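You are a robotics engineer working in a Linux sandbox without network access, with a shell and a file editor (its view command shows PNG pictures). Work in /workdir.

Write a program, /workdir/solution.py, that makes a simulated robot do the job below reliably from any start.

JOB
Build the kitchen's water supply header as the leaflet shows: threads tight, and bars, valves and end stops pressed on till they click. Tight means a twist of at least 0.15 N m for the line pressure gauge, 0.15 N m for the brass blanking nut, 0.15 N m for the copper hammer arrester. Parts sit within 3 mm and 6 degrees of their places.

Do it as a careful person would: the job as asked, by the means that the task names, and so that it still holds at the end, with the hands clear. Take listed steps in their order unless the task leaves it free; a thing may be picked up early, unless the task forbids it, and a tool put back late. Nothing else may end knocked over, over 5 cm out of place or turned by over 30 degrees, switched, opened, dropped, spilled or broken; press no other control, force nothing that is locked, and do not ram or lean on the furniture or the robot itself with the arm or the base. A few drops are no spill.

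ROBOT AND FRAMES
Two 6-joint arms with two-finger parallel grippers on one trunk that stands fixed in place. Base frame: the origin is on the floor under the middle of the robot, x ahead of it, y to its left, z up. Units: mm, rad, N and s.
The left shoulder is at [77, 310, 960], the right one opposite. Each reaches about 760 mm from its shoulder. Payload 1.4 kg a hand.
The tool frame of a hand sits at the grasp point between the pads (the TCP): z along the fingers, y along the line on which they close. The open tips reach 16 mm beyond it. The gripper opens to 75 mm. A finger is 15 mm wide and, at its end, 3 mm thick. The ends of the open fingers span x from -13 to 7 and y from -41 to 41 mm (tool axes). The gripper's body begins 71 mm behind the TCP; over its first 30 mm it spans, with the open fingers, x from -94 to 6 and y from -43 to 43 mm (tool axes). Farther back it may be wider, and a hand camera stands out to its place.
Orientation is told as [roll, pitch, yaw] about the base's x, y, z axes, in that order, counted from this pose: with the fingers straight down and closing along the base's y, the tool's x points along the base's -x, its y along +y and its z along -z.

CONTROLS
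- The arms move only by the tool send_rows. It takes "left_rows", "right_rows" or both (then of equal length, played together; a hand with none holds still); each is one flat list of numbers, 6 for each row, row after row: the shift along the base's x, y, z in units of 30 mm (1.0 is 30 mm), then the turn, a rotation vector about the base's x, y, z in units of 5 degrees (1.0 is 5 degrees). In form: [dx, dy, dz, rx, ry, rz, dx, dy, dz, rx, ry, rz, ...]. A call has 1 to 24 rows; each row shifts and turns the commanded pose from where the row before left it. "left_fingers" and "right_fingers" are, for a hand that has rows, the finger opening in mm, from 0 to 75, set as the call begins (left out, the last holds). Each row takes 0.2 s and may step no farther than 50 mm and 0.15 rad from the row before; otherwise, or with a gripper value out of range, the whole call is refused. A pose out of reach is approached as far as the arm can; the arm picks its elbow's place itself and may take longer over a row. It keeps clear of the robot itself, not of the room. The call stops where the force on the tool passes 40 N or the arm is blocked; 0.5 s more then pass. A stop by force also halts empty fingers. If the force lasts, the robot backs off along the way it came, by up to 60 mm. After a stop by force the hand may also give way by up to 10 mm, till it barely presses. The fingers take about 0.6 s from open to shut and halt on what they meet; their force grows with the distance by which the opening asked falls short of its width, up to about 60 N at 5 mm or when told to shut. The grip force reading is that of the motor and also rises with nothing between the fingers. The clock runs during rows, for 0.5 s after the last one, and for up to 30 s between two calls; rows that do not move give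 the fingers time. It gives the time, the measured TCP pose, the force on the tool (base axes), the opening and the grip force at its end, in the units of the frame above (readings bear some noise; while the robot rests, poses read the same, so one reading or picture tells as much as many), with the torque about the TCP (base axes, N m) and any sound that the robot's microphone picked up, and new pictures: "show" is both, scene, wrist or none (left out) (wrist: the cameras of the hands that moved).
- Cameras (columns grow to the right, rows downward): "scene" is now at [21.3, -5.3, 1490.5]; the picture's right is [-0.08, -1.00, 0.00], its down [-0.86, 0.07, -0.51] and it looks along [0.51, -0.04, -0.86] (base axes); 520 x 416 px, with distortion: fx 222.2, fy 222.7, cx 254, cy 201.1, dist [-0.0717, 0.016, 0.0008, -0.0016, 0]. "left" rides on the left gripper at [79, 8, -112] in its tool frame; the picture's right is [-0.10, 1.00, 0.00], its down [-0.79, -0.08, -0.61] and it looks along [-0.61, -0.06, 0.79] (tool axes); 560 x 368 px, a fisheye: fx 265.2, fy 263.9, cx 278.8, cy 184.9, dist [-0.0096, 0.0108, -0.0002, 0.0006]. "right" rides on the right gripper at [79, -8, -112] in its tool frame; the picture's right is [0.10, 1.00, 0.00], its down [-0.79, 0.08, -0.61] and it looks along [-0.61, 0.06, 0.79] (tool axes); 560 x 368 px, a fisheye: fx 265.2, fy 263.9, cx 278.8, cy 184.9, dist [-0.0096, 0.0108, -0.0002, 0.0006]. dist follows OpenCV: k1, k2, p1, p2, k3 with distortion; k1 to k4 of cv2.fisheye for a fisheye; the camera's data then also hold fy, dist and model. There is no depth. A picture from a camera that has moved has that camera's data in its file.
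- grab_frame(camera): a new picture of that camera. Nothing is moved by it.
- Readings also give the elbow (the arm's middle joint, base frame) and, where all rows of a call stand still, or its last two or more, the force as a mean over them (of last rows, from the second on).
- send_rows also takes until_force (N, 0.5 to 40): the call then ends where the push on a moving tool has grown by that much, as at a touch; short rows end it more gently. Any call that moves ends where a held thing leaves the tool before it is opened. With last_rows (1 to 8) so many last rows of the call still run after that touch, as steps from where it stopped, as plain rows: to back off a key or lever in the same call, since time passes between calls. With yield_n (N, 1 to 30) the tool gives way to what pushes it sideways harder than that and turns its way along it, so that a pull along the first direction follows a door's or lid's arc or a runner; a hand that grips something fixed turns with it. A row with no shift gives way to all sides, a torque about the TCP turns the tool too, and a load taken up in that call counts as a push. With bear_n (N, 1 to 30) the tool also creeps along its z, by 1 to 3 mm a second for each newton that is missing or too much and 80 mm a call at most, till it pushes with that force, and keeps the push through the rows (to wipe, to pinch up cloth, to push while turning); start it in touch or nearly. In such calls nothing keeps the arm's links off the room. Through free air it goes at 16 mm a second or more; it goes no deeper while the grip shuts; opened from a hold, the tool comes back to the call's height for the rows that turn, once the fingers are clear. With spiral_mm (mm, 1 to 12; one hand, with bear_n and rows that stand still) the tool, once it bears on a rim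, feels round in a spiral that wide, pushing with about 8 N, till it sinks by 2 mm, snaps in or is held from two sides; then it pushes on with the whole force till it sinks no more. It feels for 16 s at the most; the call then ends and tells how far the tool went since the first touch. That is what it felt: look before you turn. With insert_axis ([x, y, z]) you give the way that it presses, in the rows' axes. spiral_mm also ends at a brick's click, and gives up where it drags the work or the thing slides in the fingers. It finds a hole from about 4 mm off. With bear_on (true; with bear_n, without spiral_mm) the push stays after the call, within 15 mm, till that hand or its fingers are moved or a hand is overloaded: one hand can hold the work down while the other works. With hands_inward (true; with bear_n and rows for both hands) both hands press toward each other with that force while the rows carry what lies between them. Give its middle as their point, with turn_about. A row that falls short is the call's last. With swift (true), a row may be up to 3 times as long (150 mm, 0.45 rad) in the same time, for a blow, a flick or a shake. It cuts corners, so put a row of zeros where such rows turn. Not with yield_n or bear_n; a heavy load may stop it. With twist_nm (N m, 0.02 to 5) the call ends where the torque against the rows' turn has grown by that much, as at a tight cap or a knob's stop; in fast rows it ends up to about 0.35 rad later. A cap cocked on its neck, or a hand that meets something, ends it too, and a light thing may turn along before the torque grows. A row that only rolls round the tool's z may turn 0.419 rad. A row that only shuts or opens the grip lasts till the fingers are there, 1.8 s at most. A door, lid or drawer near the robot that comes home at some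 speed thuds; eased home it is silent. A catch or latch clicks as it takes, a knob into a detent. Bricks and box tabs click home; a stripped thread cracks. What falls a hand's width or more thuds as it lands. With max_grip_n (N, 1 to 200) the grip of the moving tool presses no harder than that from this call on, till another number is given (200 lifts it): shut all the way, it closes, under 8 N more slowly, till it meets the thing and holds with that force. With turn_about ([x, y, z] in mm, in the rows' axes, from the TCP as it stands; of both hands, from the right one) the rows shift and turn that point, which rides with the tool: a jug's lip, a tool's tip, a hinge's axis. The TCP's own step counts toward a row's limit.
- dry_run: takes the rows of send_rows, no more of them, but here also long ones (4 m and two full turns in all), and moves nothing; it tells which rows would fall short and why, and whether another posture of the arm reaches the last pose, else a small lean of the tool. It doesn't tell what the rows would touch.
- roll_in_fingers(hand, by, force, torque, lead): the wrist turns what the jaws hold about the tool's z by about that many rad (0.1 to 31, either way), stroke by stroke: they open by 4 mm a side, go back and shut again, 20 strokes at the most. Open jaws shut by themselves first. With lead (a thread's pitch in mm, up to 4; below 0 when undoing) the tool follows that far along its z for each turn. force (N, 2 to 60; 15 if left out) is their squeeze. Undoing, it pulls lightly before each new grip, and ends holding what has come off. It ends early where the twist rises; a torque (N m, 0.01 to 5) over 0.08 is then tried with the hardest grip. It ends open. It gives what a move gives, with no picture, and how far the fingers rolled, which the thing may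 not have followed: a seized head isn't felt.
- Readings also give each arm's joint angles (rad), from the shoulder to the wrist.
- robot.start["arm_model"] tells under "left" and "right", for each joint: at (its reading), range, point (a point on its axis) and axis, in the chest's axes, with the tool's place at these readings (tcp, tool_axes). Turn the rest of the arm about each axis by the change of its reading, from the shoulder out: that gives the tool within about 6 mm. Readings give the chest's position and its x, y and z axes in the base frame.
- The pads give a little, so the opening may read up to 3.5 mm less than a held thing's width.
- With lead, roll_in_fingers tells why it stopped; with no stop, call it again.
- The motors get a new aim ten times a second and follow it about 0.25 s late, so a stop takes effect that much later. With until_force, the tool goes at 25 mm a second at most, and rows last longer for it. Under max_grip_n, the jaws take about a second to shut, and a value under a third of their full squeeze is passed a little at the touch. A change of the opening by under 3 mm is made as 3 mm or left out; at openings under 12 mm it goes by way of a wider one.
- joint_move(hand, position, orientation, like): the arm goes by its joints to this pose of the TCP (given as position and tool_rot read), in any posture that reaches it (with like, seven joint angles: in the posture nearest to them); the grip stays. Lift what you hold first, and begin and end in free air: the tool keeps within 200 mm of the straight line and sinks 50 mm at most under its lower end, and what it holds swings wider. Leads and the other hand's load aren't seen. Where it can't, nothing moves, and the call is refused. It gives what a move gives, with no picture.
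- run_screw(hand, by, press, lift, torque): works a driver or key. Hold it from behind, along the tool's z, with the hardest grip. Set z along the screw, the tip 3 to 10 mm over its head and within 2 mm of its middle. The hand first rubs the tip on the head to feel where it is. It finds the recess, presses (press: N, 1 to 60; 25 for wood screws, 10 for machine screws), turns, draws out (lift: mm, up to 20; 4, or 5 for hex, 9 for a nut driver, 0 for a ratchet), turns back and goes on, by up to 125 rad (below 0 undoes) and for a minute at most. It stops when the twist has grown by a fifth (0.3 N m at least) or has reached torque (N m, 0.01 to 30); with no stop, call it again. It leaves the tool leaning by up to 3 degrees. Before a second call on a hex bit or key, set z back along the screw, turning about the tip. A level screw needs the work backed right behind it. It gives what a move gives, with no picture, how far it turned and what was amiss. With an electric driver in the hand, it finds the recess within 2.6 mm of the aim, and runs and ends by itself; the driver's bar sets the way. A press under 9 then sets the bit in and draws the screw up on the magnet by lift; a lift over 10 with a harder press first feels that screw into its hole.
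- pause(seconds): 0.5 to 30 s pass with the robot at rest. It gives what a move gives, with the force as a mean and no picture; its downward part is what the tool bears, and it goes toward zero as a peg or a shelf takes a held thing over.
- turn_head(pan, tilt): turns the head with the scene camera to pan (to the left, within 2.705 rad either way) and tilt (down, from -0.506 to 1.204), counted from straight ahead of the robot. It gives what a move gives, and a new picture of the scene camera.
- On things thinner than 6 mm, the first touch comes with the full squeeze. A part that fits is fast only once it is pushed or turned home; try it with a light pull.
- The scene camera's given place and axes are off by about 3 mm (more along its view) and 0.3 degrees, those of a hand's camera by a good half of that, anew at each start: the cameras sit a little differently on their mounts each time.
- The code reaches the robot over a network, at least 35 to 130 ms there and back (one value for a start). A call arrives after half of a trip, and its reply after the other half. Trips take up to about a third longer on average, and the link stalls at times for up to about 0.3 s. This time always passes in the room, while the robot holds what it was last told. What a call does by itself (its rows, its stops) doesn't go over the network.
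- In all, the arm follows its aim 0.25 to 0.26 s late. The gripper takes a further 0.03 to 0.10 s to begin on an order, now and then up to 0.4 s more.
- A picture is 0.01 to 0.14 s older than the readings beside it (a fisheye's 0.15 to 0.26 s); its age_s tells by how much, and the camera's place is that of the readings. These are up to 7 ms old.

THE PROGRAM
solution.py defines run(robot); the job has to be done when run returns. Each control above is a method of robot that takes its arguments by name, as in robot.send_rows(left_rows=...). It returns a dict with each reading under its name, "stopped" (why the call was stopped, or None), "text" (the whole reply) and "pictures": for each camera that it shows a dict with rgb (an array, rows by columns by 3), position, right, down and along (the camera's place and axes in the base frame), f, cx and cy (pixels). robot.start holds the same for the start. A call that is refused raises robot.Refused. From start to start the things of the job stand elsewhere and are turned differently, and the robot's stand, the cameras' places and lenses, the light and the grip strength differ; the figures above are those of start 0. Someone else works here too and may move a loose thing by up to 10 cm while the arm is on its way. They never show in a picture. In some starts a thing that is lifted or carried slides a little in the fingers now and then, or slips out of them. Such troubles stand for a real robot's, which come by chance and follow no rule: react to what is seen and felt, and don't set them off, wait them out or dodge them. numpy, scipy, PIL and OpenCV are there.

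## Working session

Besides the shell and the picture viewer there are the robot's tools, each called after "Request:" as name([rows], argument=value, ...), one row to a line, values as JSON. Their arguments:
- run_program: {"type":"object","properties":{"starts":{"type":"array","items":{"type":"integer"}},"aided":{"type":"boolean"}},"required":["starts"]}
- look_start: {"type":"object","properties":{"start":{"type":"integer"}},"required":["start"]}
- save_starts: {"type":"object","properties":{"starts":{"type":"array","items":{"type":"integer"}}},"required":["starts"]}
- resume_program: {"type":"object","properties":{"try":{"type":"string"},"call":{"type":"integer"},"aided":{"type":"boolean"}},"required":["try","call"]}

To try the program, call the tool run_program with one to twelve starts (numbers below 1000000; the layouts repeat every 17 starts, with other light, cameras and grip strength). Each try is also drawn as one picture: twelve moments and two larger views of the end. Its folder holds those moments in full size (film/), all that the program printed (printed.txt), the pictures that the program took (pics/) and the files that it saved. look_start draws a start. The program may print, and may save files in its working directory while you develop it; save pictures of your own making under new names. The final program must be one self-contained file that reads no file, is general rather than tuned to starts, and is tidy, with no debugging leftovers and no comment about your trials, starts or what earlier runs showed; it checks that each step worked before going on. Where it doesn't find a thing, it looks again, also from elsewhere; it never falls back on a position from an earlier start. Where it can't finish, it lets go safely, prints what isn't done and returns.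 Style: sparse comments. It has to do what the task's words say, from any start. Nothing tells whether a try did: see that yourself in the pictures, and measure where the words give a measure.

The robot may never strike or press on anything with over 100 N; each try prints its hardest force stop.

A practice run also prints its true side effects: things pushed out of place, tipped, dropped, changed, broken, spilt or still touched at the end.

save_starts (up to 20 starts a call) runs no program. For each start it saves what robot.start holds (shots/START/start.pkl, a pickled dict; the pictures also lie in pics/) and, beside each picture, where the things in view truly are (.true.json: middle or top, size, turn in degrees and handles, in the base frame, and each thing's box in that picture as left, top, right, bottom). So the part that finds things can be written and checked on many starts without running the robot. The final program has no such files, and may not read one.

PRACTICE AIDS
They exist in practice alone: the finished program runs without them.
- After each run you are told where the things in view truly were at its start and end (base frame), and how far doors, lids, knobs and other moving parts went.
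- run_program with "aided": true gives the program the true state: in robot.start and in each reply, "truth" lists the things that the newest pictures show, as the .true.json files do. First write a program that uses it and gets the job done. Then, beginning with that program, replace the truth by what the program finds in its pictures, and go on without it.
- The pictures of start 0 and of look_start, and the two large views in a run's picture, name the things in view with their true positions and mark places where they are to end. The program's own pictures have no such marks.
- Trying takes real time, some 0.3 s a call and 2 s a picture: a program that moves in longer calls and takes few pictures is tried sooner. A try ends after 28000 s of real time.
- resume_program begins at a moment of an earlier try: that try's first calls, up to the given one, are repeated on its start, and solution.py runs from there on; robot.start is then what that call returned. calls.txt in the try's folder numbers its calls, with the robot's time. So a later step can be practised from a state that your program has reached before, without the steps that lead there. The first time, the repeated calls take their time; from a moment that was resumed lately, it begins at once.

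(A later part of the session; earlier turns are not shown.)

```bash
cd /workdir; cat src/d_arm.py src/e_plan.py
```

```text
# ---------------------------------------------------------------- moving

class Trouble(Exception):
    pass


class Stopped(Trouble):
    """The robot ended a move early."""


def blend(A, B, count):
    step = difference(B, A)
    return [nudged(A, step * (i + 1) / count) for i in range(count)]


def subdivide(poses, mm, degrees):
    path = []
    for A, B in zip(poses, poses[1:]):
        step = difference(B, A)
        path += blend(A, B, int(max(norm(step[:3]) / mm, norm(step[3:]) / DEG / degrees)) + 1)
    return path


def hand_points(gap, sign):
    """Points on the skin of a hand; those of the fingers come first."""
    points = []
    for z, back, thickness in FINGER_SECTIONS:
        for x, y in itertools.product(np.linspace(7, back, 3 if z > -20 else 4), (0, thickness)):
            points += [[x, gap / 2 + y, z], [x, -gap / 2 - y, z]]
    points += itertools.product((6, -27, -60, -94), (-45, -22, 0, 22, 45), (-71, -101))
    points += itertools.product((-5, -85), (-30, 0, 30), (-140, -180))
    points += [[x, 8 * sign, -128] for x in (15, 30, 45, 60)]
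    points += [[84, 8 * sign, -118] + 18 * unit(way) for way in itertools.product((-1, 0, 1), repeat=3) if any(way)]
    return np.array(points, float)


FINGER_SECTIONS = ((16, -4, 3), (10, -9, 4.5), (3, -15, 6), (-5, -23, 8), (-15, -33, 10.5), (-27, -45, 14),
                   (-40, -64, 19), (-52, -84, 23.5), (-68, -90, 24))
FINGER_POINTS = 124
UNDERSIDE = np.vstack([RING * 36 - EZ * 31, RING[::3] * 19 - EZ * 40, -EZ * 42])
WEIGHTS = dict(bar=3.3, nut=0.5, gauge=0.8, arrester=1.0, valve=0.4, pipe=0.1, stop=0.3)


class Relief:
    """How high things stand over each spot, from the robot's own body to the leaflet's stands behind the board."""

    CELL, CORNER, SIZE = 2.0, np.array([170.0, -780.0]), (375, 780)
    ROOMS = (0, 2, 4, 6, 10, 16, 24)

    def __init__(self, solids, board):
        x, y = np.indices(self.SIZE) * self.CELL + (self.CORNER - board[:2])[:, None, None]
        heights = (board[2] - 18 + 4 * np.maximum(x - np.where(abs(y) < 455, 112, 210), 0)).astype(np.float32)
        heights[:4] = BODY_HEIGHT
        for corners in sorted(solids, key=lambda c: c[:, 2].max()):
            cells = np.round((corners[:, :2] - self.CORNER)[:, ::-1] / self.CELL).astype(np.int32)
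            cv2.fillConvexPoly(heights, cv2.convexHull(cells), float(corners[:, 2].max()))
        discs = [cv2.getStructuringElement(cv2.MORPH_ELLIPSE, (room + 1, room + 1)) for room in self.ROOMS]
        self.layers = np.stack([cv2.dilate(heights, disc) for disc in discs], -1)

    def over(self, points):
        cells = np.clip(np.round((points[..., :2] - self.CORNER) / self.CELL), 0, np.array(self.SIZE) - 1).astype(int)
        return self.layers[cells[..., 0], cells[..., 1]]

    def hides(self, point, eyes):
        sight = point + (eyes - point)[..., None, :] * np.linspace(0.05, 0.8, 40)[:, None]
        return (self.over(sight)[..., 0] > sight[..., 2]).any(-1)

    def clearance(self, points):
        """The room around each set of points; it only grows on the way up."""
        return np.minimum(points[..., 2:].astype(np.float32) - self.over(points), np.float32(self.ROOMS)).max(-1).min(-1)


class Arm:
    PLAY = np.array([0.11, 0, 0, 0, 0.05, 0]) * DEG
    SAG = np.array([0, 0.045, 0.07, 0.15, 0.15, 0]) * DEG
    STIFFNESS, STRAIN = np.array([80, 80, 80, 10, 10, 10]), 17 * DEG
    FRICTION = np.array([0.13, 0.08, 0.14, 0.21, 0.21, 0.16]) * DEG
    SLACK = np.diag((np.array([0.06, 0.04, 0.04, 0.08, 0.06, 0.1]) * DEG) ** 2)

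    def __init__(self, rig, side):
        start, world = rig.robot.start, rig.world
        self.rig, self.side, self.sign = rig, side, 1 if side == "left" else -1
        self.chain, self.home = Chain(start, side), tool_pose((280, self.sign * 465, 965), 0, 5 * DEG)
        self.given_mount = inverse(self.chain.start_tool) @ camera_pose(start["pictures"][side])
        self.offsets = world.add(Angles(), np.diag((np.array([1, 1, 1, 3, 2, 3]) * DEG) ** 2))
        self.base = world.add(Frame(pose(self.chain.points[0])), spread([6, 5, 3], [0.4, 0.7, 0.3]))
        self.mount = world.add(Frame(self.given_mount), spread(2, 0.2))
        self.q, self.read, self.aim = self.chain.start_q, self.chain.start_tool, self.chain.start_tool
        self.gap, self.play, self.travel = start[side + "_finger_gap"], np.zeros(6), 0.0
        self.force, self.torque, self.unsure, self.barred = np.zeros(3), np.zeros(3), 0.5, []
        self.last = Stance(self, self.bent(self.q), self.gap, world.add(Angles(), self.SLACK))
        self.covers, self.load, self.shut, self.lead, self.wrench = {}, None, False, np.zeros(6), np.zeros(6)

    def cover(self, gap):
        return self.covers.get(round(gap)) or self.covers.setdefault(round(gap), hand_shape(round(gap)))

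    def bent(self, q):
        strain = self.chain.solve(self.aim) - q
        strain -= np.clip(strain, -0.4 * DEG, 0.4 * DEG)
        return q + self.play + self.SAG * (self.chain.gravity(q) - self.STIFFNESS * strain)

    def pass_through(self, q):
        self.play = np.clip(self.play - (q - self.q), -self.PLAY, self.PLAY)
        self.travel += abs(q - self.q).max()
        self.q = q

    def note(self, read):
        self.read = read
        self.pass_through(self.chain.solve(read))

    @property
    def stance(self):
        if self.travel > 0.002 or abs(self.gap - self.last.gap) > 1:
            kept = 0.9 * np.exp(-self.travel / 0.3)
            slack = self.rig.world.add(Angles(kept * self.last.slack.value), (1 - kept ** 2) * self.SLACK,
                                       [(self.last.slack, kept * np.eye(6))])
            self.last, self.travel = Stance(self, self.bent(self.q), self.gap, slack), 0.0
        elif self.travel:
            self.last, self.travel = Stance(self, self.bent(self.q), self.gap, self.last.slack), 0.0
        return self.last

    @property
    def T(self):
        return self.stance.tool()

    def true_joints(self, T):
        return self.chain.solve(pose(self.chain.points[0]) @ inverse(self.base.value) @ T)

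    def true_pose(self, q):
        return self.base.value @ pose(-self.chain.points[0]) @ self.chain.forward(q)[0]

    def ease(self, T):
        """How far, in degrees, the joints stay from their limits and the elbow from being straight."""
        q = self.true_joints(T)
        q[..., 2] = np.minimum(q[..., 2], self.chain.solve(T)[..., 2])
        low = np.maximum(self.chain.low + np.maximum(self.offsets.value, 0), [-9, -9, 0.53, -9, -9, -9])
        high = self.chain.high + np.minimum(self.offsets.value, 0)
        return (np.minimum(q - low, high - q) * [1, 1, 0.7, 1, 1, 1]).min(-1) / DEG

    def torques(self, J, T, wrench):
        """What the motors add to carry the load and to put out a force and twist at the pads."""
        W = lever(T[:3, :3] @ PINCH).T @ (wrench * [1, 1, 1, 1000, 1000, 1000])
        if self.load:
            middle = apply(self.load.frame.value, self.load.shape.middle)
            W = W + lever(T[:3, :3] @ middle)[2] * WEIGHTS[self.load.kind]
        return np.clip(J.T @ W / 1000, -self.STRAIN * self.STIFFNESS, self.STRAIN * self.STIFFNESS)

    def orders(self, path, wrenches):
        """For each true pose: the readings there, the orders that hold it, and the width of friction's band."""
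        slack = 0.9 * self.stance.slack.value
        start = previous = self.true_joints(self.T)
        play, rows = self.play, []
        for T, wrench in zip(path, wrenches):
            if self.ease(T) < -4:
                raise Trouble(f"the {self.side} arm can't reach {np.round(T[:3, 3])}")
            q = self.true_joints(T)
            gravity, motor = self.chain.gravity(q), self.torques(self.chain.forward(q)[1], T, wrench)
            play = np.clip(play - (q - previous), -self.PLAY, self.PLAY)
            read = q - self.offsets.value - self.SAG * (gravity - motor) - play - slack * np.exp(-abs(q - start).max() / 0.3)
            rows.append((read, read + motor / self.STIFFNESS, self.FRICTION + 0.04 * abs(gravity - motor) * DEG * [0, 1, 0.5, 1, 0, 0]))
            previous = q
        return np.swapaxes(rows, 0, 1)

    def send(self, joints, rest=0, fingers=None, **options):
        """Plays these orders for the joints, one a row."""
        aims = [self.aim]
        for q in joints:
            aims += subdivide([aims[-1], self.chain.forward(q)[0]], 49, 8.5)
        steps = [difference(B, A) for A, B in zip(aims, aims[1:])] + [np.zeros(6)] * rest
        if fingers is not None:
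            self.shut = fingers == 0
            options[self.side + "_fingers"] = float(np.clip(fingers, 0, 75))
        for first in range(0, len(steps), 24):
            rows = np.array(steps[first:first + 24]) / np.r_[[30] * 3, [5 * DEG] * 3]
            reply = self.rig.call("send_rows", **{self.side + "_rows": rows.ravel().tolist()}, **options)
            self.aim = aims[min(first + 24, len(aims) - 1)]
            if reply["stopped"]:
                self.aim, self.unsure, self.wrench = self.read, 5.0, np.zeros(6)
                raise Stopped(reply["stopped"])

    def play_path(self, path, wrenches=None, free=False, **options):
        """Takes the tool through these true poses, one a row. In free air, the miss corrects later orders."""
        wrenches = np.zeros((len(path), 6)) if wrenches is None else wrenches
        reads, holds, bands = self.orders(path, wrenches)
        lead, joints = self.lead, []
        for read, before, hold, band in zip(reads, [self.q, *reads], holds, bands):
            lead = np.clip(lead + (read - before) / (0.1 * DEG), -1, 1)
            joints.append(hold + lead * band)
        self.unsure = min(self.unsure + 0.05 + abs(reads[-1] - self.q).max(), max(self.unsure, 0.7))
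        for q in reads[:-1]:
            self.pass_through(q)
        self.lead, self.wrench = lead, wrenches[-1]
        self.send(joints, **options)
        if free:
            self.unsure /= 1 + self.unsure
            self.aim = self.chain.forward(self.chain.solve(self.aim) - self.unsure * (reads[-1] - self.q))[0]

    def follow(self, poses, mm=40, degrees=7, **options):
        self.play_path(subdivide([self.T, *poses], mm, degrees), **options)

    def skin(self, gap=None):
        points = hand_points(self.gap if gap is None else gap, self.sign)
        return np.vstack([points, apply(self.load.frame.value, self.load.shape.skin)]) if self.load else points

    def room(self, T, relief, skin):
        """The room around the hand's skin, the wrist's motors and the forearm, at each of these poses."""
        joints = apply(self.base.value, self.chain.forward(self.true_joints(T))[2] - self.chain.points[0])
        centres = joints[..., 4, :], joints[..., 3, :], 0.7 * joints[..., 3, :] + 0.3 * joints[..., 2, :]
        return relief.clearance(np.concatenate([carried(T, skin)] + [c[..., None, :] + UNDERSIDE for c in centres], -2))

    def way_out(self, T, relief, skin, least=0):
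        """Poses from this one to where all is clear around the tool: straight up, and back where the reach ends."""
        slants = np.outer((0, 0.4, -0.4, 1, -1, 2, -2, 5, -5), unit(cross(EZ, T[:3, 1])))
        path, room, ease = [T], self.room(T, relief, skin), self.ease(T)
        while len(path) < 16:
            high = self.load or apply(path[-1], skin)[:, 2].min() > BENCH_HEIGHT + 60
            if high and room >= 16 and len(path) > least:
                break
            poses = np.array([shifted(path[-1], 9 * way) for way in unit(EZ + slants)])
            rooms, eases = self.room(poses, relief, skin), self.ease(poses)
            able = np.flatnonzero((eases >= min(ease, 0)) & (rooms >= min(room, 6) - 0.5))
            if not len(able):
                break
            path, room, ease = path + [poses[able[0]]], rooms[able[0]], eases[able[0]]
        return path

    def swing(self, A, B, relief, skin):
        """A path by the joints that passes over everything; a load is carried low, lest it fall far."""
        a, b = self.true_joints(A), self.true_joints(B)
        middle = np.r_[(a[0] + b[0]) / 2, self.true_joints(self.home)[1:5], (a[5] + b[5]) / 2]
        lifts = np.arange(-15 if self.load else 0, 28)
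        at_ends = self.room(np.array([A, B]), relief, skin).min() - 2

        def lifted(q, lift):
            q = q + lift[..., None] * np.array([0, -1.2, 0, 1.2, 0, 0]) * DEG
            q[..., 3] = np.clip(q[..., 3], min(a[3], b[3], -78 * DEG), max(a[3], b[3], 78 * DEG))
            return self.true_pose(q)

        for needed, corners in itertools.product((15, 5), ([a, b], [a, middle, b])):
            line = np.vstack([np.linspace(p, r, int(norm((r - p) * [70, 60, 50, 30, 25, 25])) + 2) for p, r in zip(corners, corners[1:])])
            blocked = self.room(lifted(line[:, None], lifts), relief, skin) < min(needed, at_ends)
            if not blocked[:, -1].any():
                floor = np.where(blocked, lifts + 1, lifts[0]).max(1)
                floor[[0, -1]], steps = 0, np.arange(len(line))
                lift = (floor - 0.8 * np.maximum(abs(steps[:, None] - steps) - 1, 0)).max(1)
                return subdivide([A, *lifted(line, lift), B], 9, 3)
        raise Trouble(f"the {self.side} arm finds no free way")

    def go(self, goal, relief, fingers=None):
        """Rises clear, swings over, and comes down on the goal."""
        skin = self.skin(self.gap if fingers is None else fingers)
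        up, down = self.way_out(self.T, relief, self.skin()), self.way_out(goal, relief, skin)
        if len(up) > 1:
            self.play_path(up[1:])
        mm, degrees = (22, 6) if self.load else (40, 7.5)
        way, path = self.swing(up[-1], down[-1], relief, skin), up[-1:]
        for T, following in zip(way, way[1:]):
            step = difference(following, path[-1])
            if norm(step[:3]) > mm or norm(step[3:]) > degrees * DEG:
                path.append(T)
        self.play_path(path[1:] + down[-1:] + down[::-1], free=True, fingers=fingers, rest=1)

    def creep(self, T, mm=0.8, tries=4, point=np.zeros(3)):
        """Works against the joints' friction till a point on the tool is where this pose puts it."""
        for attempt in range(tries + 1):
            miss = (apply(T, point) - apply(self.T, point)) * [1, 1, 0.4]
            if norm(miss) < mm * (1 + 0.15 * attempt) and norm(difference(T, self.T)[3:]) < 1.2 * DEG:
                return True
            if attempt < tries:
                self.lead = np.zeros(6)
                self.play_path([T], free=True)
        return False

    def push(self, T, wrench, rows=4, **options):
        wrenches = np.linspace(self.wrench, np.r_[wrench, 0, 0, 0][:6], rows + 1)[1:]
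        self.play_path([T] * rows, wrenches, **options)

    def set_fingers(self, gap, **options):
        self.send([], 1, gap, **options)


class Rig:
    def __init__(self, robot):
        self.robot, self.world, self.clicked = robot, World(), set()
        self.arms = self.left, self.right = Arm(self, "left"), Arm(self, "right")

    def call(self, name, **arguments):
        try:
            reply = getattr(self.robot, name)(**arguments)
        except self.robot.Refused as refusal:
            raise Trouble(f"{name} was refused: {refusal}")
        if any(line.startswith("heard") and ("snap" in line or "click" in line) for line in reply["text"].splitlines()):
            self.clicked |= {arm.load for arm in self.arms}
        for arm in self.arms:
            if arm.side + "_position" in reply:
                turn = Rotation.from_euler("xyz", reply[arm.side + "_tool_rot"]).as_matrix()
                arm.note(pose(reply[arm.side + "_position"], turn @ FINGERS_DOWN))
                arm.gap = reply[arm.side + "_finger_gap"]
                arm.force, arm.torque = (np.array(reply[arm.side + k]) for k in ("_wrist_force", "_ft_torque"))
        return reply

    def shoot(self, arm):
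        picture = self.call("grab_frame", camera=arm.side)["pictures"][arm.side]
        arm.note(camera_pose(picture) @ inverse(arm.given_mount))
        return Shot(picture, arm.mount, arm, {a: a.stance for a in self.arms})

    def overview(self, pan=0.0, tilt=0.95):
        picture = self.call("turn_head", pan=pan, tilt=tilt)["pictures"]["scene"]
        mount = self.world.add(Frame(camera_pose(picture)), spread(3, 0.3))
        return Shot(picture, mount, None, {a: a.stance for a in self.arms})

    def settle(self, shots=()):
        needed = [t.frame for t in self.world.things]
        for arm in self.arms:
            needed += [arm.offsets, arm.base, arm.mount, arm.last.slack]
        for shot in shots:
            needed += [shot.mount] + [stance.slack for stance in shot.stances.values()]
        self.world.settle(needed)

    def relief(self, without=()):
        things = [t for t in self.world.things if not t.holder and t not in without]
        return Relief([apply(t.T, part) for t in things for part in t.shape.parts], self.world.things[0].p)

    def attach(self, thing, mate, T, noise):
        """Takes a thing to lie at this pose, as surely as its mate's pose is known."""
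        thing.frame = self.world.add(Frame(T), noise, [(mate.frame, lever(T[:3, 3] - mate.p))])

    def rehome(self, thing, holder, noise):
        """Lets a thing ride on a hand from now on, or stay where it is."""
        T, slopes = thing.holder.stance.carry(thing.frame) if thing.holder else (thing.T, [(thing.frame, np.eye(6))])
        frame = Frame(T)
        if holder:
            frame.value = inverse(holder.T) @ T
            back = both(holder.T[:3, :3].T)
            slopes += [(u, -J) for u, J in holder.stance.carry(frame)[1] if u is not frame]
            slopes, noise = [(u, back @ J) for u, J in slopes], back @ noise @ back.T
        if thing.holder:
            thing.holder.load = None
        thing.frame, thing.holder = self.world.add(frame, noise, slopes), holder
        if holder:
            holder.load = thing
# ---------------------------------------------------------------- choosing grasps

PINCH, SHALLOW_PINCH = np.array([-1, 0, 8.0]), np.array([1, 0, 11.5])
YAWS = np.arange(36) * 10 * DEG
SPINS = np.array([upright(0, yaw) for yaw in YAWS])
TURNED = (np.arange(36)[:, None] + np.arange(36)) % 36
WIDTHS = dict(bar=15.4, nut=27, gauge=49.2, arrester=24.6, valve=26, pipe=15.4, stop=24.6)
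HEIGHTS = dict(nut=(14, 17, 20), gauge=(39, 43), arrester=(45, 60, 75), valve=(40, 46, 52), pipe=(52, 60, 68), stop=(16, 20))
LYING_HEIGHTS = dict(nut=(11.5, 14, 17), gauge=(39, 43), arrester=(45, 60), valve=(2, 15, 29, 40, 46, 53.6, 56), pipe=(20, 37, 52, 60), stop=(13, 16, 20))
THREADED, KEYED = ("nut", "gauge", "arrester"), ("bar", "valve")


def stands(T):
    return T[2, 2] > 0.95


def lies(T):
    return abs(T[2, 2]) < 0.7


def spin_between(A, B):
    """The turn about a thing's axis that brings one grasp of it nearest to another."""
    M = B[:3, :3] @ A[:3, :3].T
    return upright(0, np.arctan2(M[1, 0] - M[0, 1], M[0, 0] + M[1, 1]))


def would_roll(thing, T):
    """A valve that lies free rolls till its lever is level or lower."""
    return thing.kind == "valve" and not thing.holder and lies(T) and 0.15 < T[2, 0] < 0.75


def end_over_end(thing, T):
    return T @ pose(EZ * 2 * thing.shape.middle[2], rot(EX * np.pi))


def span(thing, grasp):
    """How wide a thing is between the pads: across it, or from end to end."""
    return 2 * thing.shape.middle[2] if abs(grasp[2, 1]) > 0.8 else WIDTHS[thing.kind]


def hides_lever(arm, thing, grasps, degrees):
    """Only from the front does the hand's camera tell well how a valve's lever is turned."""
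    return (thing.kind == "valve") & (unit((grasps @ arm.given_mount)[..., :2, 3])[..., 0] < np.cos(degrees * DEG))


def pinch_points(thing, standing):
    """Where the pads may take a thing, and what speaks against each place."""
    if thing.kind == "bar":
        return [((PORTS[i], 0, 41), 0) for i in (1, 2) if FITTINGS[thing.colour][i] == "valve"]
    if standing:
        return [((0, 0, z), 0.25 * i * i) for i, z in enumerate(HEIGHTS[thing.kind])]
    return [((0, 0, z), float(not 3 < z < 2 * thing.shape.middle[2] - 3)) for z in LYING_HEIGHTS[thing.kind]]


def over_stroke(costs, steps):
    """The worst cost on a clockwise stroke of so many yaw steps."""
    return costs[..., (np.arange(36)[:, None] - np.arange(steps + 1)) % 36].max(-1)


def best(costs):
    return np.unravel_index(costs.argmin(), costs.shape)


class Grasps:
    """The ways to hold a thing, each at all yaws around it, with a cost for each."""

    def __init__(self, thing, standing):
        tilts = np.arange(0, 76, 5) if standing else np.arange(-180, 180, 7.5)
        pinches = [(PINCH, 0)] + [(SHALLOW_PINCH, 1 if standing else 2)] * (not standing or thing.kind in ("nut", "stop"))
        ways = [(pose(point) @ SPINS @ tool_pose(0, 0, tilt * DEG) @ pose(-pinch), cost + more)
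                for point, cost in pinch_points(thing, standing) for pinch, more in pinches for tilt in tilts]
        if not standing and thing.kind in ("valve", "stop", "nut"):
            ways += [(pose(EZ * thing.shape.middle[2]) @ SPINS @ pose(-EY * pinch[2] * way, rot(EX * way * np.pi / 2) @ FINGERS_DOWN), 1 + more)
                     for way in (1, -1) for pinch, more in pinches]
        self.poses = np.array([poses for poses, _ in ways])
        self.widths = np.array([span(thing, G) for G in self.poses[:, 0]])
        hands = {width: [hand_shape(width + spare) for spare in (5, 16)] for width in set(self.widths)}
        room = np.array([np.min([hand.distance((thing.shape.skin - G[:, None, :3, 3]) @ G[:, :3, :3]) for hand in hands[width]], (0, 2))
                         for G, width in zip(self.poses, self.widths)])
        self.base = np.where(room > 0.3, np.array([cost for _, cost in ways])[:, None], np.inf)

    def around(self, arm, T, relief):
        """What speaks against each grasp of a thing at this pose, from the reach and the room there."""
        tools = T @ self.poses
        tilt, lean = np.arccos(np.clip(-tools[..., 2, 2], -1, 1)), abs(tools[..., 2, 1])
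        ease, room, able = np.zeros(tilt.shape), np.zeros(tilt.shape), (tilt < 76 * DEG) & (lean < 0.45)
        ease[able] = np.minimum(arm.ease(tools[able]), arm.ease(pose(EZ * 35) @ tools[able]) + 2)
        for width in set(self.widths):
            able = (ease > 1) & (self.widths == width)[:, None]
            room[able] = arm.room(tools[able], relief, hand_points(width + 7, arm.sign))
        awkward = 0.2 * tilt ** 2 + 8 * lean ** 2
        awkward += 30 * sum(norm((tools - barred) * [50, 50, 50, 1], axis=(-2, -1)) < 22 for barred in arm.barred)
        with np.errstate(divide="ignore"):
            return (5 / np.maximum(ease - 1, 0)) ** 2 + (4 / np.maximum(room, 0)) ** 2 + awkward


class Leg:
    """One trip of a thing in one hand; it ends at the thing's place or at a rest on the way."""

    def __init__(self, cost, start, arm, grasp, end, final):
        self.cost, self.start, self.arm, self.grasp, self.end, self.final = cost, start, arm, grasp, end, final


def rests(thing, board, relief, any_way):
    """Free places on the bench where a thing can be left for a new grasp, each with a cost for every spin about its axis."""
    def free(poses, footprint):
        points = np.array([apply(T, footprint) for T in poses])
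        x, y, _ = np.moveaxis(points - board.p, -1, 0)
        clear = (relief.over(points)[..., -1] < board.p[2] - 16) & (x > -228) & (abs(y) < 530)
        return list(itertools.compress(poses, clear.all(1)))

    def thinned(poses, count):
        return poses[::len(poses) // count + 1]

    if thing.kind == "bar":
        poses = [upright(board.p + [x, y, -18], yaw) for x in (-205, -170, -135, -70) for y in range(-510, 511, 60) for yaw in YAWS[::3]]
        return [(T, np.where(YAWS > 0, np.inf, 0)) for T in thinned(free(poses, thing.shape.skin), 60)]
    poses = [upright(board.p + [x, y, -18]) for x in (-150, -190) for y in range(-160, 161, 40)]
    spots = free(poses, RING * WIDTHS[thing.kind] * 0.7)
    if not any_way:
        return [(T, np.zeros(36)) for T in spots]
    found = [(T, np.zeros(36)) for T in thinned(spots, 6)]
    if thing.kind in ("valve", "stop", "nut", "gauge") and thing.T[2, 2] < -0.7:
        found += [(end_over_end(thing, T), np.zeros(36)) for T in thinned(spots, 4)]
    on_side = pose(EZ * WIDTHS[thing.kind] / 2, rot(EY * np.pi / 2)) @ pose(-EZ * thing.shape.middle[2])
    for spot, yaw in itertools.product(thinned(free(poses, RING * thing.shape.reach), 3), YAWS[::3]):
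        T = spot @ upright(0, yaw) @ on_side
        rolls = (abs((T @ SPINS)[:, 2, 0] + 0.17) > 0.2) & (thing.kind == "valve")
        found.append((T, np.where(rolls, np.inf, 1 + np.sin(yaw) ** 2)))
    return found


def first_leg(arms, thing, starts, grasps, goal, board, relief, toll):
    """The first trip on the cheapest way from one of the starts to the goal, by rests that each cost a toll."""
    def costs(T):
        return np.array([grasps.around(arm, T, relief) for arm in arms], np.float32)

    taking, stations = np.array([grasps.base + costs(T) for T in starts]), []
    spins = np.where((YAWS > 0) & (thing.kind in KEYED), np.inf, 0)
    eyes = (goal @ grasps.poses @ arms[0].given_mount)[..., :3, 3]
    blind = 30 * hides_lever(arms[0], thing, grasps.poses, 44) + 1.5 * relief.hides(apply(goal, EZ * 22), eyes)
    ends = [(goal, over_stroke(costs(goal), 3 * (thing.kind in THREADED)) + blind, spins)]
    for count in range(5):
        onward = np.min([(table[..., TURNED[:, left < np.inf]] + left[left < np.inf]).min(-1, initial=np.inf)
                         for _, table, left in ends], 0)
        if count == 4 or (taking + onward).min() < 1 + toll * (count + 1):
            break
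        stations = stations or [(T, costs(T), extra) for T, extra in rests(thing, board, relief, not stands(thing.T))]
        leaving = (grasps.base + onward).astype(np.float32)
        useful = np.isfinite(leaving).any(-1)
        ends[1:] = [(T, table, toll + extra + (table[useful][:, TURNED] + leaving[useful][:, None]).min((0, 2), initial=np.inf))
                    for T, table, extra in stations]
    start, a, n, i = best(taking + onward)
    end, spin = best(np.array([table[a, n, TURNED[i]] + left for _, table, left in ends]))
    return Leg((taking + onward).min(), starts[start], arms[a], grasps.poses[n, i], ends[end][0] @ SPINS[spin], end == 0)
```

```bash
cd /workdir; cat src/f_work.py
```

```text
# ---------------------------------------------------------------- handling

# How far over its seat a part first meets its mate, and below what height it has surely slipped in.
MATES = dict(bar=(21, 17), valve=(18, 14.8), pipe=(21.5, 16), stop=(18, 13.5),
             nut=(11.4, 9.9), gauge=(11.4, 9.9), arrester=(11.4, 9.9))
PITCH = 1.5
SEAT_OVER_VALVE = dict(pipe=36.5, stop=93.5)
# Where a mate may lie from the aim: along the line of sight, which a picture tells least well, and across it.
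MISSES = np.array(list(itertools.product(np.arange(-15, 16) * 0.3, np.arange(-7, 8) * 0.3)))


class Lost(Trouble):
    """A thing isn't where it was thought to be."""

    def __init__(self, thing, how):
        super().__init__(f"the {thing.name} {how}")
        self.thing = thing


def orbit(T, centre, angle, step=8):
    count = int(abs(angle) / DEG / step + 0.99)
    return [upright(centre, a) @ pose(-centre) @ T for a in np.linspace(0, angle, count + 1)[1:]]


def downward(forces):
    return -np.outer(forces, np.eye(6)[2])


def offsets(thing, seat):
    """Where a part's foot, or both ends of a bar, lie from the seat."""
    points = np.outer((-120, 120) if thing.kind == "bar" else 0, EX)
    return apply(inverse(seat) @ thing.T, points) - points


def height_over(thing, seat):
    return offsets(thing, seat)[:, 2].max()


def mated(thing, seat):
    play = dict(bar=6, pipe=5, stop=10).get(thing.kind, 4)
    return (stands(thing.T) and norm(offsets(thing, seat)[:, :2], axis=1).max() < play
            and height_over(thing, seat) < MATES[thing.kind][1])


def is_tight(twists):
    """Whether these twists beyond the free run, in N m, end well over what is asked."""
    return any(len(twists) >= count and np.mean(twists[-count:]) > least and twists[-1] > least
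               for count, least in ((1, 0.4), (3, 0.27), (6, 0.19)))


def resting_doubts(thing):
    if thing.kind == "bar":
        return [spread([1, 1, 0.3], 0.3), spread([4, 4, 2], 2)]
    if abs(thing.T[2, 2]) > 0.95:
        return [spread([1, 1, 0.2], [0.3, 0.3, 2]), spread([4, 4, 1], [3, 3, 15])]
    arm = lever(-thing.T[:3, :3] @ thing.shape.middle)
    return [arm @ doubt @ arm.T for doubt in (spread([1, 1, 0.3], 2), spread([4, 4, 2], 8))]


def grip_doubt(arm, thing, slide, pivot, across):
    """A thing in the fingers may slide along the pads and pivot between them, but hardly move across them."""
    M = lever(thing.p - apply(arm.T, PINCH)) @ both(arm.T[:3, :3])
    return M @ spread([slide, across, slide], [across, pivot, across]) @ M.T


class Hands(Rig):
    def __init__(self, robot):
        super().__init__(robot)
        self.known_grasps, self.unknown_ends = {}, set()
        self.taken_from = self.planned_grasp = None

    @property
    def board(self):
        return self.world.things[0]

    def go_home(self, arm):
        if norm(arm.T[:3, 3] - arm.home[:3, 3]) > 30:
            arm.go(arm.home, self.relief())

    def clear_for(self, arm):
        self.go_home(self.left if arm is self.right else self.right)

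    def respin(self, thing, angle):
        turn = both(thing.T[:3, :3])
        self.rehome(thing, thing.holder, turn @ spread(0.2, [0.3, 0.3, 5]) @ turn.T)
        thing.frame.value = thing.frame.value @ upright(0, angle)

    def spot(self, shot, thing, doubts):
        """Tells if a shot shows a thing within one of these doubts about its pose, and learns from it."""
        frame, fits = thing.frame, []
        spins = (0, 20, 40) if thing.kind in THREADED else (0,)
        for (level, doubt), spin in itertools.product(enumerate(doubts), spins):
            thing.frame = frame
            self.rehome(thing, thing.holder, doubt)
            if spin:
                self.respin(thing, spin * DEG)
            found = self.world.match([shot], [thing], (6, 3, 1.5) if level else (3, 1.5))
            fits.append((quality(found) - 0.05 * level - 0.02 * (spin > 0), thing.frame, found))
            if spin == spins[-1] and max(quality(fit[2]) for fit in fits) > 0.58:
                break
        _, thing.frame, found = max(fits, key=lambda fit: fit[0])
        if quality(found) > 0.38:
            self.world.accept(found)
        else:
            thing.frame = frame
        self.trace("spot", thing, [round(100 * quality(fit[2])) for fit in fits])
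        return quality(found) > 0.38

    def find_lever(self, shot, thing):
        """Turns a valve about its axis where a shot shows its lever elsewhere, or none where it is expected."""
        T, scenery, spins, scores = thing.frame.value, self.world.scenery(shot), np.arange(-1, 89) * 4 * DEG, []
        for spin in spins:
            thing.frame.value = T @ upright(0, spin)
            scores.append(Outline(shot, thing, scenery, 2).blackness() if spin == 0 or not would_roll(thing, thing.T) else -3)
        thing.frame.value, present = T, max(scores[:3])
        self.trace("lever", thing, spins[np.argmax(scores)] / DEG, max(scores), present)
        if max(scores) > present + 4 and (max(scores) > 6 or present < -3.5):
            self.respin(thing, spins[np.argmax(scores)])
            self.world.accept(self.world.match([shot], [thing], (3, 1.5)))

    def get_bearings(self, shot, near):
        """Learns from the things around. Where they fit badly, the arm has strayed from its model and is placed anew."""
        arm, world = shot.arm, self.world
        found, base = world.match([shot], near), arm.base
        if quality(found) < 0.52:
            arm.base = world.add(Frame(base.value), spread(4, 0.1), [(base, np.eye(6))])
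            again = world.match([shot], near, (6, 3, 1.5))
            self.trace("bearings", arm, round(100 * quality(found)), round(100 * quality(again)), sum(s.count for s in again))
            if quality(again) > max(quality(found) + 0.1, 0.5):
                found = again
            else:
                arm.base = base
        world.accept([s for s in found if s.held > 0.4 * s.count])

    def look(self, arm, doubts):
        """Takes a picture of the things that are in doubt and of what stands around. Tells if it shows the first."""
        shot = self.shoot(arm)
        self.get_bearings(shot, [t for t in self.world.things if t not in doubts and norm(t.p - arm.T[:3, 3]) < 200 + t.shape.reach])
        seen = [self.spot(shot, thing, levels) for thing, levels in doubts.items()]
        for thing in itertools.compress(doubts, seen):
            if thing.kind == "valve":
                self.find_lever(shot, thing)
        self.settle()
        self.shown(shot, list(doubts))
        return seen[0]

    def grasps(self, thing):
        key = thing.name, stands(thing.T)
        if key not in self.known_grasps:
            self.known_grasps[key] = Grasps(thing, key[1])
        return self.known_grasps[key]

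    def plan(self, thing, goal, toll=2):
        starts = [thing.T]
        if not stands(thing.T) and (thing in self.unknown_ends):
            starts.append(end_over_end(thing, thing.T))
        return first_leg(self.arms, thing, starts, self.grasps(thing), goal, self.board, self.relief([thing]), toll)

    def swap_ends(self, thing):
        self.attach(thing, thing, end_over_end(thing, thing.T), spread(0.1, 0.1))

    def opening(self, arm, thing, poses):
        """The finger gap that leaves the most room around a thing."""
        relief, width = self.relief([thing]), span(thing, inverse(thing.T) @ poses[0])
        spares = np.array([7, 10, 14, 18, 24, 30][:6 if stands(thing.T) else 4])
        fingers = [hand_points(width + spare, arm.sign)[:FINGER_POINTS] for spare in spares]
        room = np.minimum(spares / 2, [relief.clearance(carried(np.array(poses), points)).min() + 2 for points in fingers])
        return min(75, width + spares[np.argmax(room + spares / 100)])

    def reach(self, arm, thing, grasp, gap):
        """Brings the open fingers around a thing, if a look from above it finds it in place."""
        self.clear_for(arm)
        relief, tool = self.relief(), thing.T @ grasp
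        top = apply(thing.T, thing.shape.corners)[:, 2].max() - apply(tool, PINCH)[2]
        way = np.array(arm.way_out(tool, relief, arm.skin(gap), 3)[:max(4, int(top / 9) + 5)])
        arm.go(way[-1], relief, gap)
        if not self.look(arm, {thing: resting_doubts(thing)}):
            raise Lost(thing, "isn't where it was")
        if thing.kind not in KEYED or thing.kind == "valve" and lies(thing.T):
            grasp = spin_between(grasp, inverse(thing.T) @ tool) @ grasp
        way = [shifted(thing.T @ grasp, T[:3, 3] - tool[:3, 3]) for T in way[::-1]]
        tool = way[-1]
        if self.leeway(arm, tool, [thing]) < -1:
            raise Trouble(f"the {thing.name} has to be taken another way")
        way = [T for T in way if arm.ease(T) > -3]
        arm.play_path(subdivide([arm.T, way[0]], 12, 6) + way[1:], rest=1, free=True)
        if not arm.creep(tool, 1.4, point=PINCH):
            arm.barred.append(tool)
            self.withdraw(arm, arm.T)
            raise Trouble(f"something is in the way at the {thing.name}")

    def take(self, arm, thing, grasp):
        self.reach(arm, thing, grasp, self.opening(arm, thing, [thing.T @ grasp]))
        arm.set_fingers(0)
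        self.taken_from, self.planned_grasp = thing.T, grasp
        doubt = grip_doubt(arm, thing, 0.3, 0.5, 1.2) if stands(thing.T) else grip_doubt(arm, thing, 1, 2, 2)
        self.rehome(thing, arm, doubt + spread(0.01, [0.01, 0.01, 1.5]))
        self.check_grip(arm)

    def check_grip(self, arm):
        thing = arm.load
        if arm.gap < min(WIDTHS[thing.kind], span(thing, inverse(thing.frame.value))) - 7:
            self.rehome(thing, None, spread(1, 1))
            raise Lost(thing, "isn't in the fingers")

    def check_load(self, arm, others=()):
        self.check_grip(arm)
        thing = arm.load
        doubts = [grip_doubt(arm, thing, *level) for level in ((0.4, 0.5, 0.2), (5, 3, 0.7), (12, 12, 3))]
        if not self.look(arm, {thing: doubts, **dict(others)}):
            raise Trouble(f"the {thing.name} can't be made out in the fingers")

    def leaning(self, mate, seat):
        """The doubts about a pipe under an end stop's seat. Its lean is judged afresh at each look."""
        if mate.kind != "pipe":
            return {}
        foot = shifted(seat, EZ * (SEAT_OVER_VALVE["pipe"] - SEAT_OVER_VALVE["stop"]))
        self.attach(mate, self.board, foot, spread(0.3, 0.1))
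        return {mate: [spread(0.1, [1.5, 1.5, 1]), spread(0.3, [4, 4, 1])]}

    def release(self, arm, T):
        """Takes the force off the held thing, lets go of it and rises clear."""
        thing = arm.load
        arm.push(T, [0, 0, -WEIGHTS[thing.kind]], 2 + int(abs(arm.wrench[2]) / 5))
        gap = self.opening(arm, thing, [T])
        self.rehome(thing, None, spread(0.7, 1))
        arm.wrench = np.zeros(6)
        arm.set_fingers(gap)
        self.withdraw(arm, T)

    def withdraw(self, arm, T):
        way = arm.way_out(T, self.relief(), arm.skin(), 3)
        arm.play_path(way[1:] or way, rest=1, free=True)

    def holding(self, arm, T, height=0.0, aside=0.0):
        """The tool's pose that puts the held thing at this pose, or over it; a round thing may end turned."""
        grasp = inverse(arm.load.frame.value)
        if arm.load.kind not in KEYED:
            grasp = spin_between(grasp, self.planned_grasp) @ grasp
        return shifted(T, EZ * height + aside) @ grasp

    def leeway(self, arm, tools, without=()):
        """The lesser of the joints' ease and of the room around the hand, at each of these poses."""
        return np.minimum(arm.ease(tools), arm.room(tools, self.relief(without), hand_points(arm.gap + 7 * arm.shut, arm.sign)))

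    def set_down(self, arm, T):
        thing = arm.load
        arm.go(self.holding(arm, T, 14), self.relief())
        self.check_load(arm)
        if self.leeway(arm, self.holding(arm, T, 3)) < 0:
            raise Trouble(f"the {thing.name} sits badly in the fingers")
        self.land(arm, T)

    def land(self, arm, T):
        thing = arm.load
        arm.follow([self.holding(arm, T, 4)], mm=4, free=True)
        arm.play_path([self.holding(arm, T, h) for h in (2, 0, -1, -1)], downward([0, 0, 1, 2]))
        self.release(arm, self.holding(arm, T))
        T = T @ spin_between(inverse(thing.T), inverse(T))
        T = shifted(T, (apply(thing.T, thing.shape.middle) - apply(T, thing.shape.middle)) * [1, 1, 0])
        self.attach(thing, self.board, T, spread([1.2, 1.2, 0.4], [0.2, 0.2, 2]))
        if not self.look(arm, {thing: resting_doubts(thing)}):
            raise Lost(thing, "didn't stay where it was put")

    def put_away(self, arm):
        """Sets the held thing down wherever the present grip allows."""
        thing = arm.load
        choices = rests(thing, self.board, self.relief(), True) + [(self.taken_from, np.where(YAWS > 0, np.inf, 20))]
        poses = np.array([T @ SPINS for T, _ in choices]).reshape(-1, 4, 4)
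        tools = poses @ self.holding(arm, np.eye(4))
        costs = np.ravel([extra for _, extra in choices]) + 30 / np.maximum(self.leeway(arm, tools), 0.01) + tools[:, 2, 2]
        arm.go(self.holding(arm, poses[costs.argmin()], 14), self.relief())
        self.land(arm, poses[costs.argmin()])

    def descend(self, arm, T):
        """Comes straight down to where the held thing should meet its mate, and bears on it lightly."""
        arm.follow([shifted(T, EZ * 4)], mm=4, free=True)
        arm.creep(shifted(T, EZ * 4), point=arm.load.frame.value[:3, 3])
        if arm.load.kind == "bar":
            depths, forces = (-1.5, 1, 3, 5, 8, 10), (0, 0, 0.5, 1, 1, 1)
        else:
            depths, forces = (-1.5, 1, 1, 1, 1, 1), (0, 0, 1, 2.5, 4, 4)
        arm.play_path([shifted(T, -EZ * depth) for depth in depths], downward(forces), rest=1)

    def lower(self, arm, place, mate):
        """Brings the held thing down on its mate, trying the likeliest spots till it slips in."""
        thing = arm.load
        lip, hover = MATES[thing.kind][0], 20 if thing.kind == "stop" else 11
        chances = np.exp(-0.5 * norm(MISSES / [1.6, 0.8], axis=1) ** 1.5)
        arm.go(self.holding(arm, place(), lip + hover), self.relief())
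        for _ in range(14):
            self.check_load(arm, self.leaning(mate, place()))
            if self.leeway(arm, self.holding(arm, place(), 3)) < 0 or hides_lever(arm, thing, inverse(thing.frame.value), 62):
                raise Trouble(f"the {thing.name} sits badly in the fingers")
            sight = unit(thing.p - arm.stance.carry(arm.mount)[0][:3, 3])
            axes = rot(EZ * heading(sight))[:, :2]
            lean = (apply(mate.T, 2 * mate.shape.middle) - place()[:3, 3]) @ axes * [0, mate.kind == "pipe"]
            T = self.holding(arm, place(), lip, axes @ (MISSES[chances.argmax()] + lean))
            self.descend(arm, T)
            self.trace("lower", thing, _, axes @ (MISSES[chances.argmax()] + lean), difference(thing.T, place()))
            self.check_load(arm)
            self.trace("lower", thing, _, axes @ (MISSES[chances.argmax()] + lean), difference(thing.T, place()))
            if mated(thing, place()):
                return
            # A picture tells the distance of a held thing poorly; the height at which it met the rim tells it better.
            error = lip + 0.4 - height_over(thing, place())
            if thing.kind != "bar" and 0.8 < abs(error) < 6:
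                shift = 0.7 * error * sight / min(sight[2], -0.4)
                thing.frame.value = shifted(thing.frame.value, shift @ arm.T[:3, :3])
            landed = (thing.p - place()[:3, 3]) @ axes - lean
            chances *= 1 - 0.7 * np.exp(-0.5 * norm(MISSES - landed, axis=1) ** 2)
            arm.push(T, [0, 0, 0], 2)
            arm.follow([shifted(T, EZ * hover)], mm=6, free=True, rest=1)
        raise Trouble(f"the {thing.name} doesn't go in")

    def press(self, arm, place):
        """Pushes the held thing home, harder and harder till it clicks; a pipe only has to reach its stop."""
        thing, loose = arm.load, False
        if thing.kind == "bar" and thing not in self.clicked:
            arm.follow([self.holding(arm, place(), 8)], mm=4, free=True)
            self.check_load(arm)
            arm.creep(self.holding(arm, place(), 7), 1.0, point=thing.frame.value[:3, 3])
        T = self.holding(arm, place())
        try:
            for force in (4, 9, 14, 19, 24, 28, 32):
                path = blend(arm.T, T, 3) + [T] * 2 if force == 4 else [T] * 3
                forces = np.linspace(-arm.wrench[2], force, len(path) + 1)[1:] if force > 4 else (1, 1, 1, 2.5, 4)
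                arm.play_path(path, downward(forces), rest=1)
                self.trace("press", thing, force, arm.force, difference(thing.T, place()))
                height = height_over(thing, place())
                loose |= force == 9 and thing.kind == "valve" and height < 2.5
                if thing in self.clicked or thing.kind == "pipe" and force >= 9 or loose and force >= 19:
                    break
                if height < -10:
                    raise Trouble(f"the {thing.name} has missed its seat")
        except Stopped as stop:
            print(f"pressing the {thing.name}: {stop}")
        self.check_grip(arm)
        self.release(arm, T)

    def catch_thread(self, arm, place):
        """Gives the held part a first turn while bearing on it."""
        path = np.array(orbit(self.holding(arm, place(), height_over(arm.load, place())), place()[:3, 3], -60 * DEG, 6))
        path = path[:max(2, np.cumprod(self.leeway(arm, path) > 1.5).sum())]
        arm.play_path(path, downward([4] * len(path)))
        self.check_load(arm)
        self.release(arm, path[-1])

    def best_stroke(self, thing, seat):
        grasps, relief, choices = self.grasps(thing), self.relief([thing]), []
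        for arm in self.arms:
            costs = grasps.base + np.maximum(*(grasps.around(arm, upright(p), relief) for p in (thing.p, seat[:3, 3])))
            for steps in (3, 4, 6, 9, 12):
                stroke = over_stroke(costs, steps)
                choices.append((stroke.min() + 20 / steps, arm, grasps.poses[best(stroke)], YAWS[steps]))
        return min(choices, key=lambda choice: choice[0])[1:]

    def stroke(self, arm, start, centre, angle, twists, free_twist):
        """Grips and turns clockwise, noting the twist. Once the free twist is given, it goes in short pieces and ends where it is tight."""
        arm.set_fingers(0)
        path = orbit(start, centre, -angle, 8 if free_twist is None else 4)
        for piece in [[start] + path] if free_twist is None else [path[i:i + 2] for i in range(0, len(path), 2)]:
            arm.play_path(piece, downward([3] * len(piece)))
            twists.append(arm.torque[2] + cross(arm.T[:3, 3] - centre, arm.force)[2] / 1000)
            self.trace("turn", arm, difference(arm.T, piece[-1]), arm.torque[2] * 10, twists[-1] * 10, arm.force, arm.gap)
            if free_twist is not None and is_tight(np.array(twists) - free_twist):
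                return piece[-1], True
        return path[-1], False

    def screw(self, thing, place):
        """Turns a part that has caught its thread, stroke by stroke, till it is tight twice in a row."""
        arm, grasp, angle = self.best_stroke(thing, place())
        height = height_over(thing, place())
        start = pose(place()[:3, 3] + EZ * height) @ grasp
        gap = self.opening(arm, thing, orbit(start, place()[:3, 3], -angle))
        self.trace("stroke", thing, arm.side, apply(grasp, PINCH), angle / DEG, gap)
        self.reach(arm, thing, inverse(thing.T) @ start, gap)
        free, last, lowest, idle, was_tight = [0.08], [], np.inf, 0, False
        for count in itertools.count(1):
            centre = place()[:3, 3]
            start = pose(centre + EZ * max(height, 0)) @ grasp
            arm.creep(start, 3, point=PINCH)
            if height < 1:
                end, tight = self.stroke(arm, start, centre, angle, last, min(np.median(free), 0.15))
            else:
                end, tight = self.stroke(arm, start, centre, angle, free, None)
            turned = wrap(heading(start[:3, 1]) - heading(end[:3, 1]))
            arm.push(end, [0, 0, 0], 1, fingers=gap)
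            arm.play_path([end] + orbit(end, centre, turned), rest=1, free=True)
            height, idle = height - PITCH * turned / (2 * np.pi), idle + turned
            thing.frame.value = upright([*thing.p[:2], centre[2] + height], heading(thing.T[:3, 0]) - turned)
            if count % 4 == 0 or height < 1.5:
                doubts = [spread([0.3, 0.3, 1], [1, 1, 15]), spread(2, [3, 3, 20])]
                if not self.look(arm, {thing: doubts}) or not mated(thing, place()):
                    raise Lost(thing, "has left its thread")
                height = height_over(thing, place())
                if height < lowest - 0.5:
                    lowest, idle = height, 0
            self.trace("screw", thing, count, height, int(tight), idle / DEG, np.median(free) * 10)
            if tight and was_tight or idle > 3.2 * np.pi:
                break
            was_tight = tight
        self.withdraw(arm, start)
        if height > 1.2:
            raise Trouble(f"the {thing.name} doesn't run down its thread")
```

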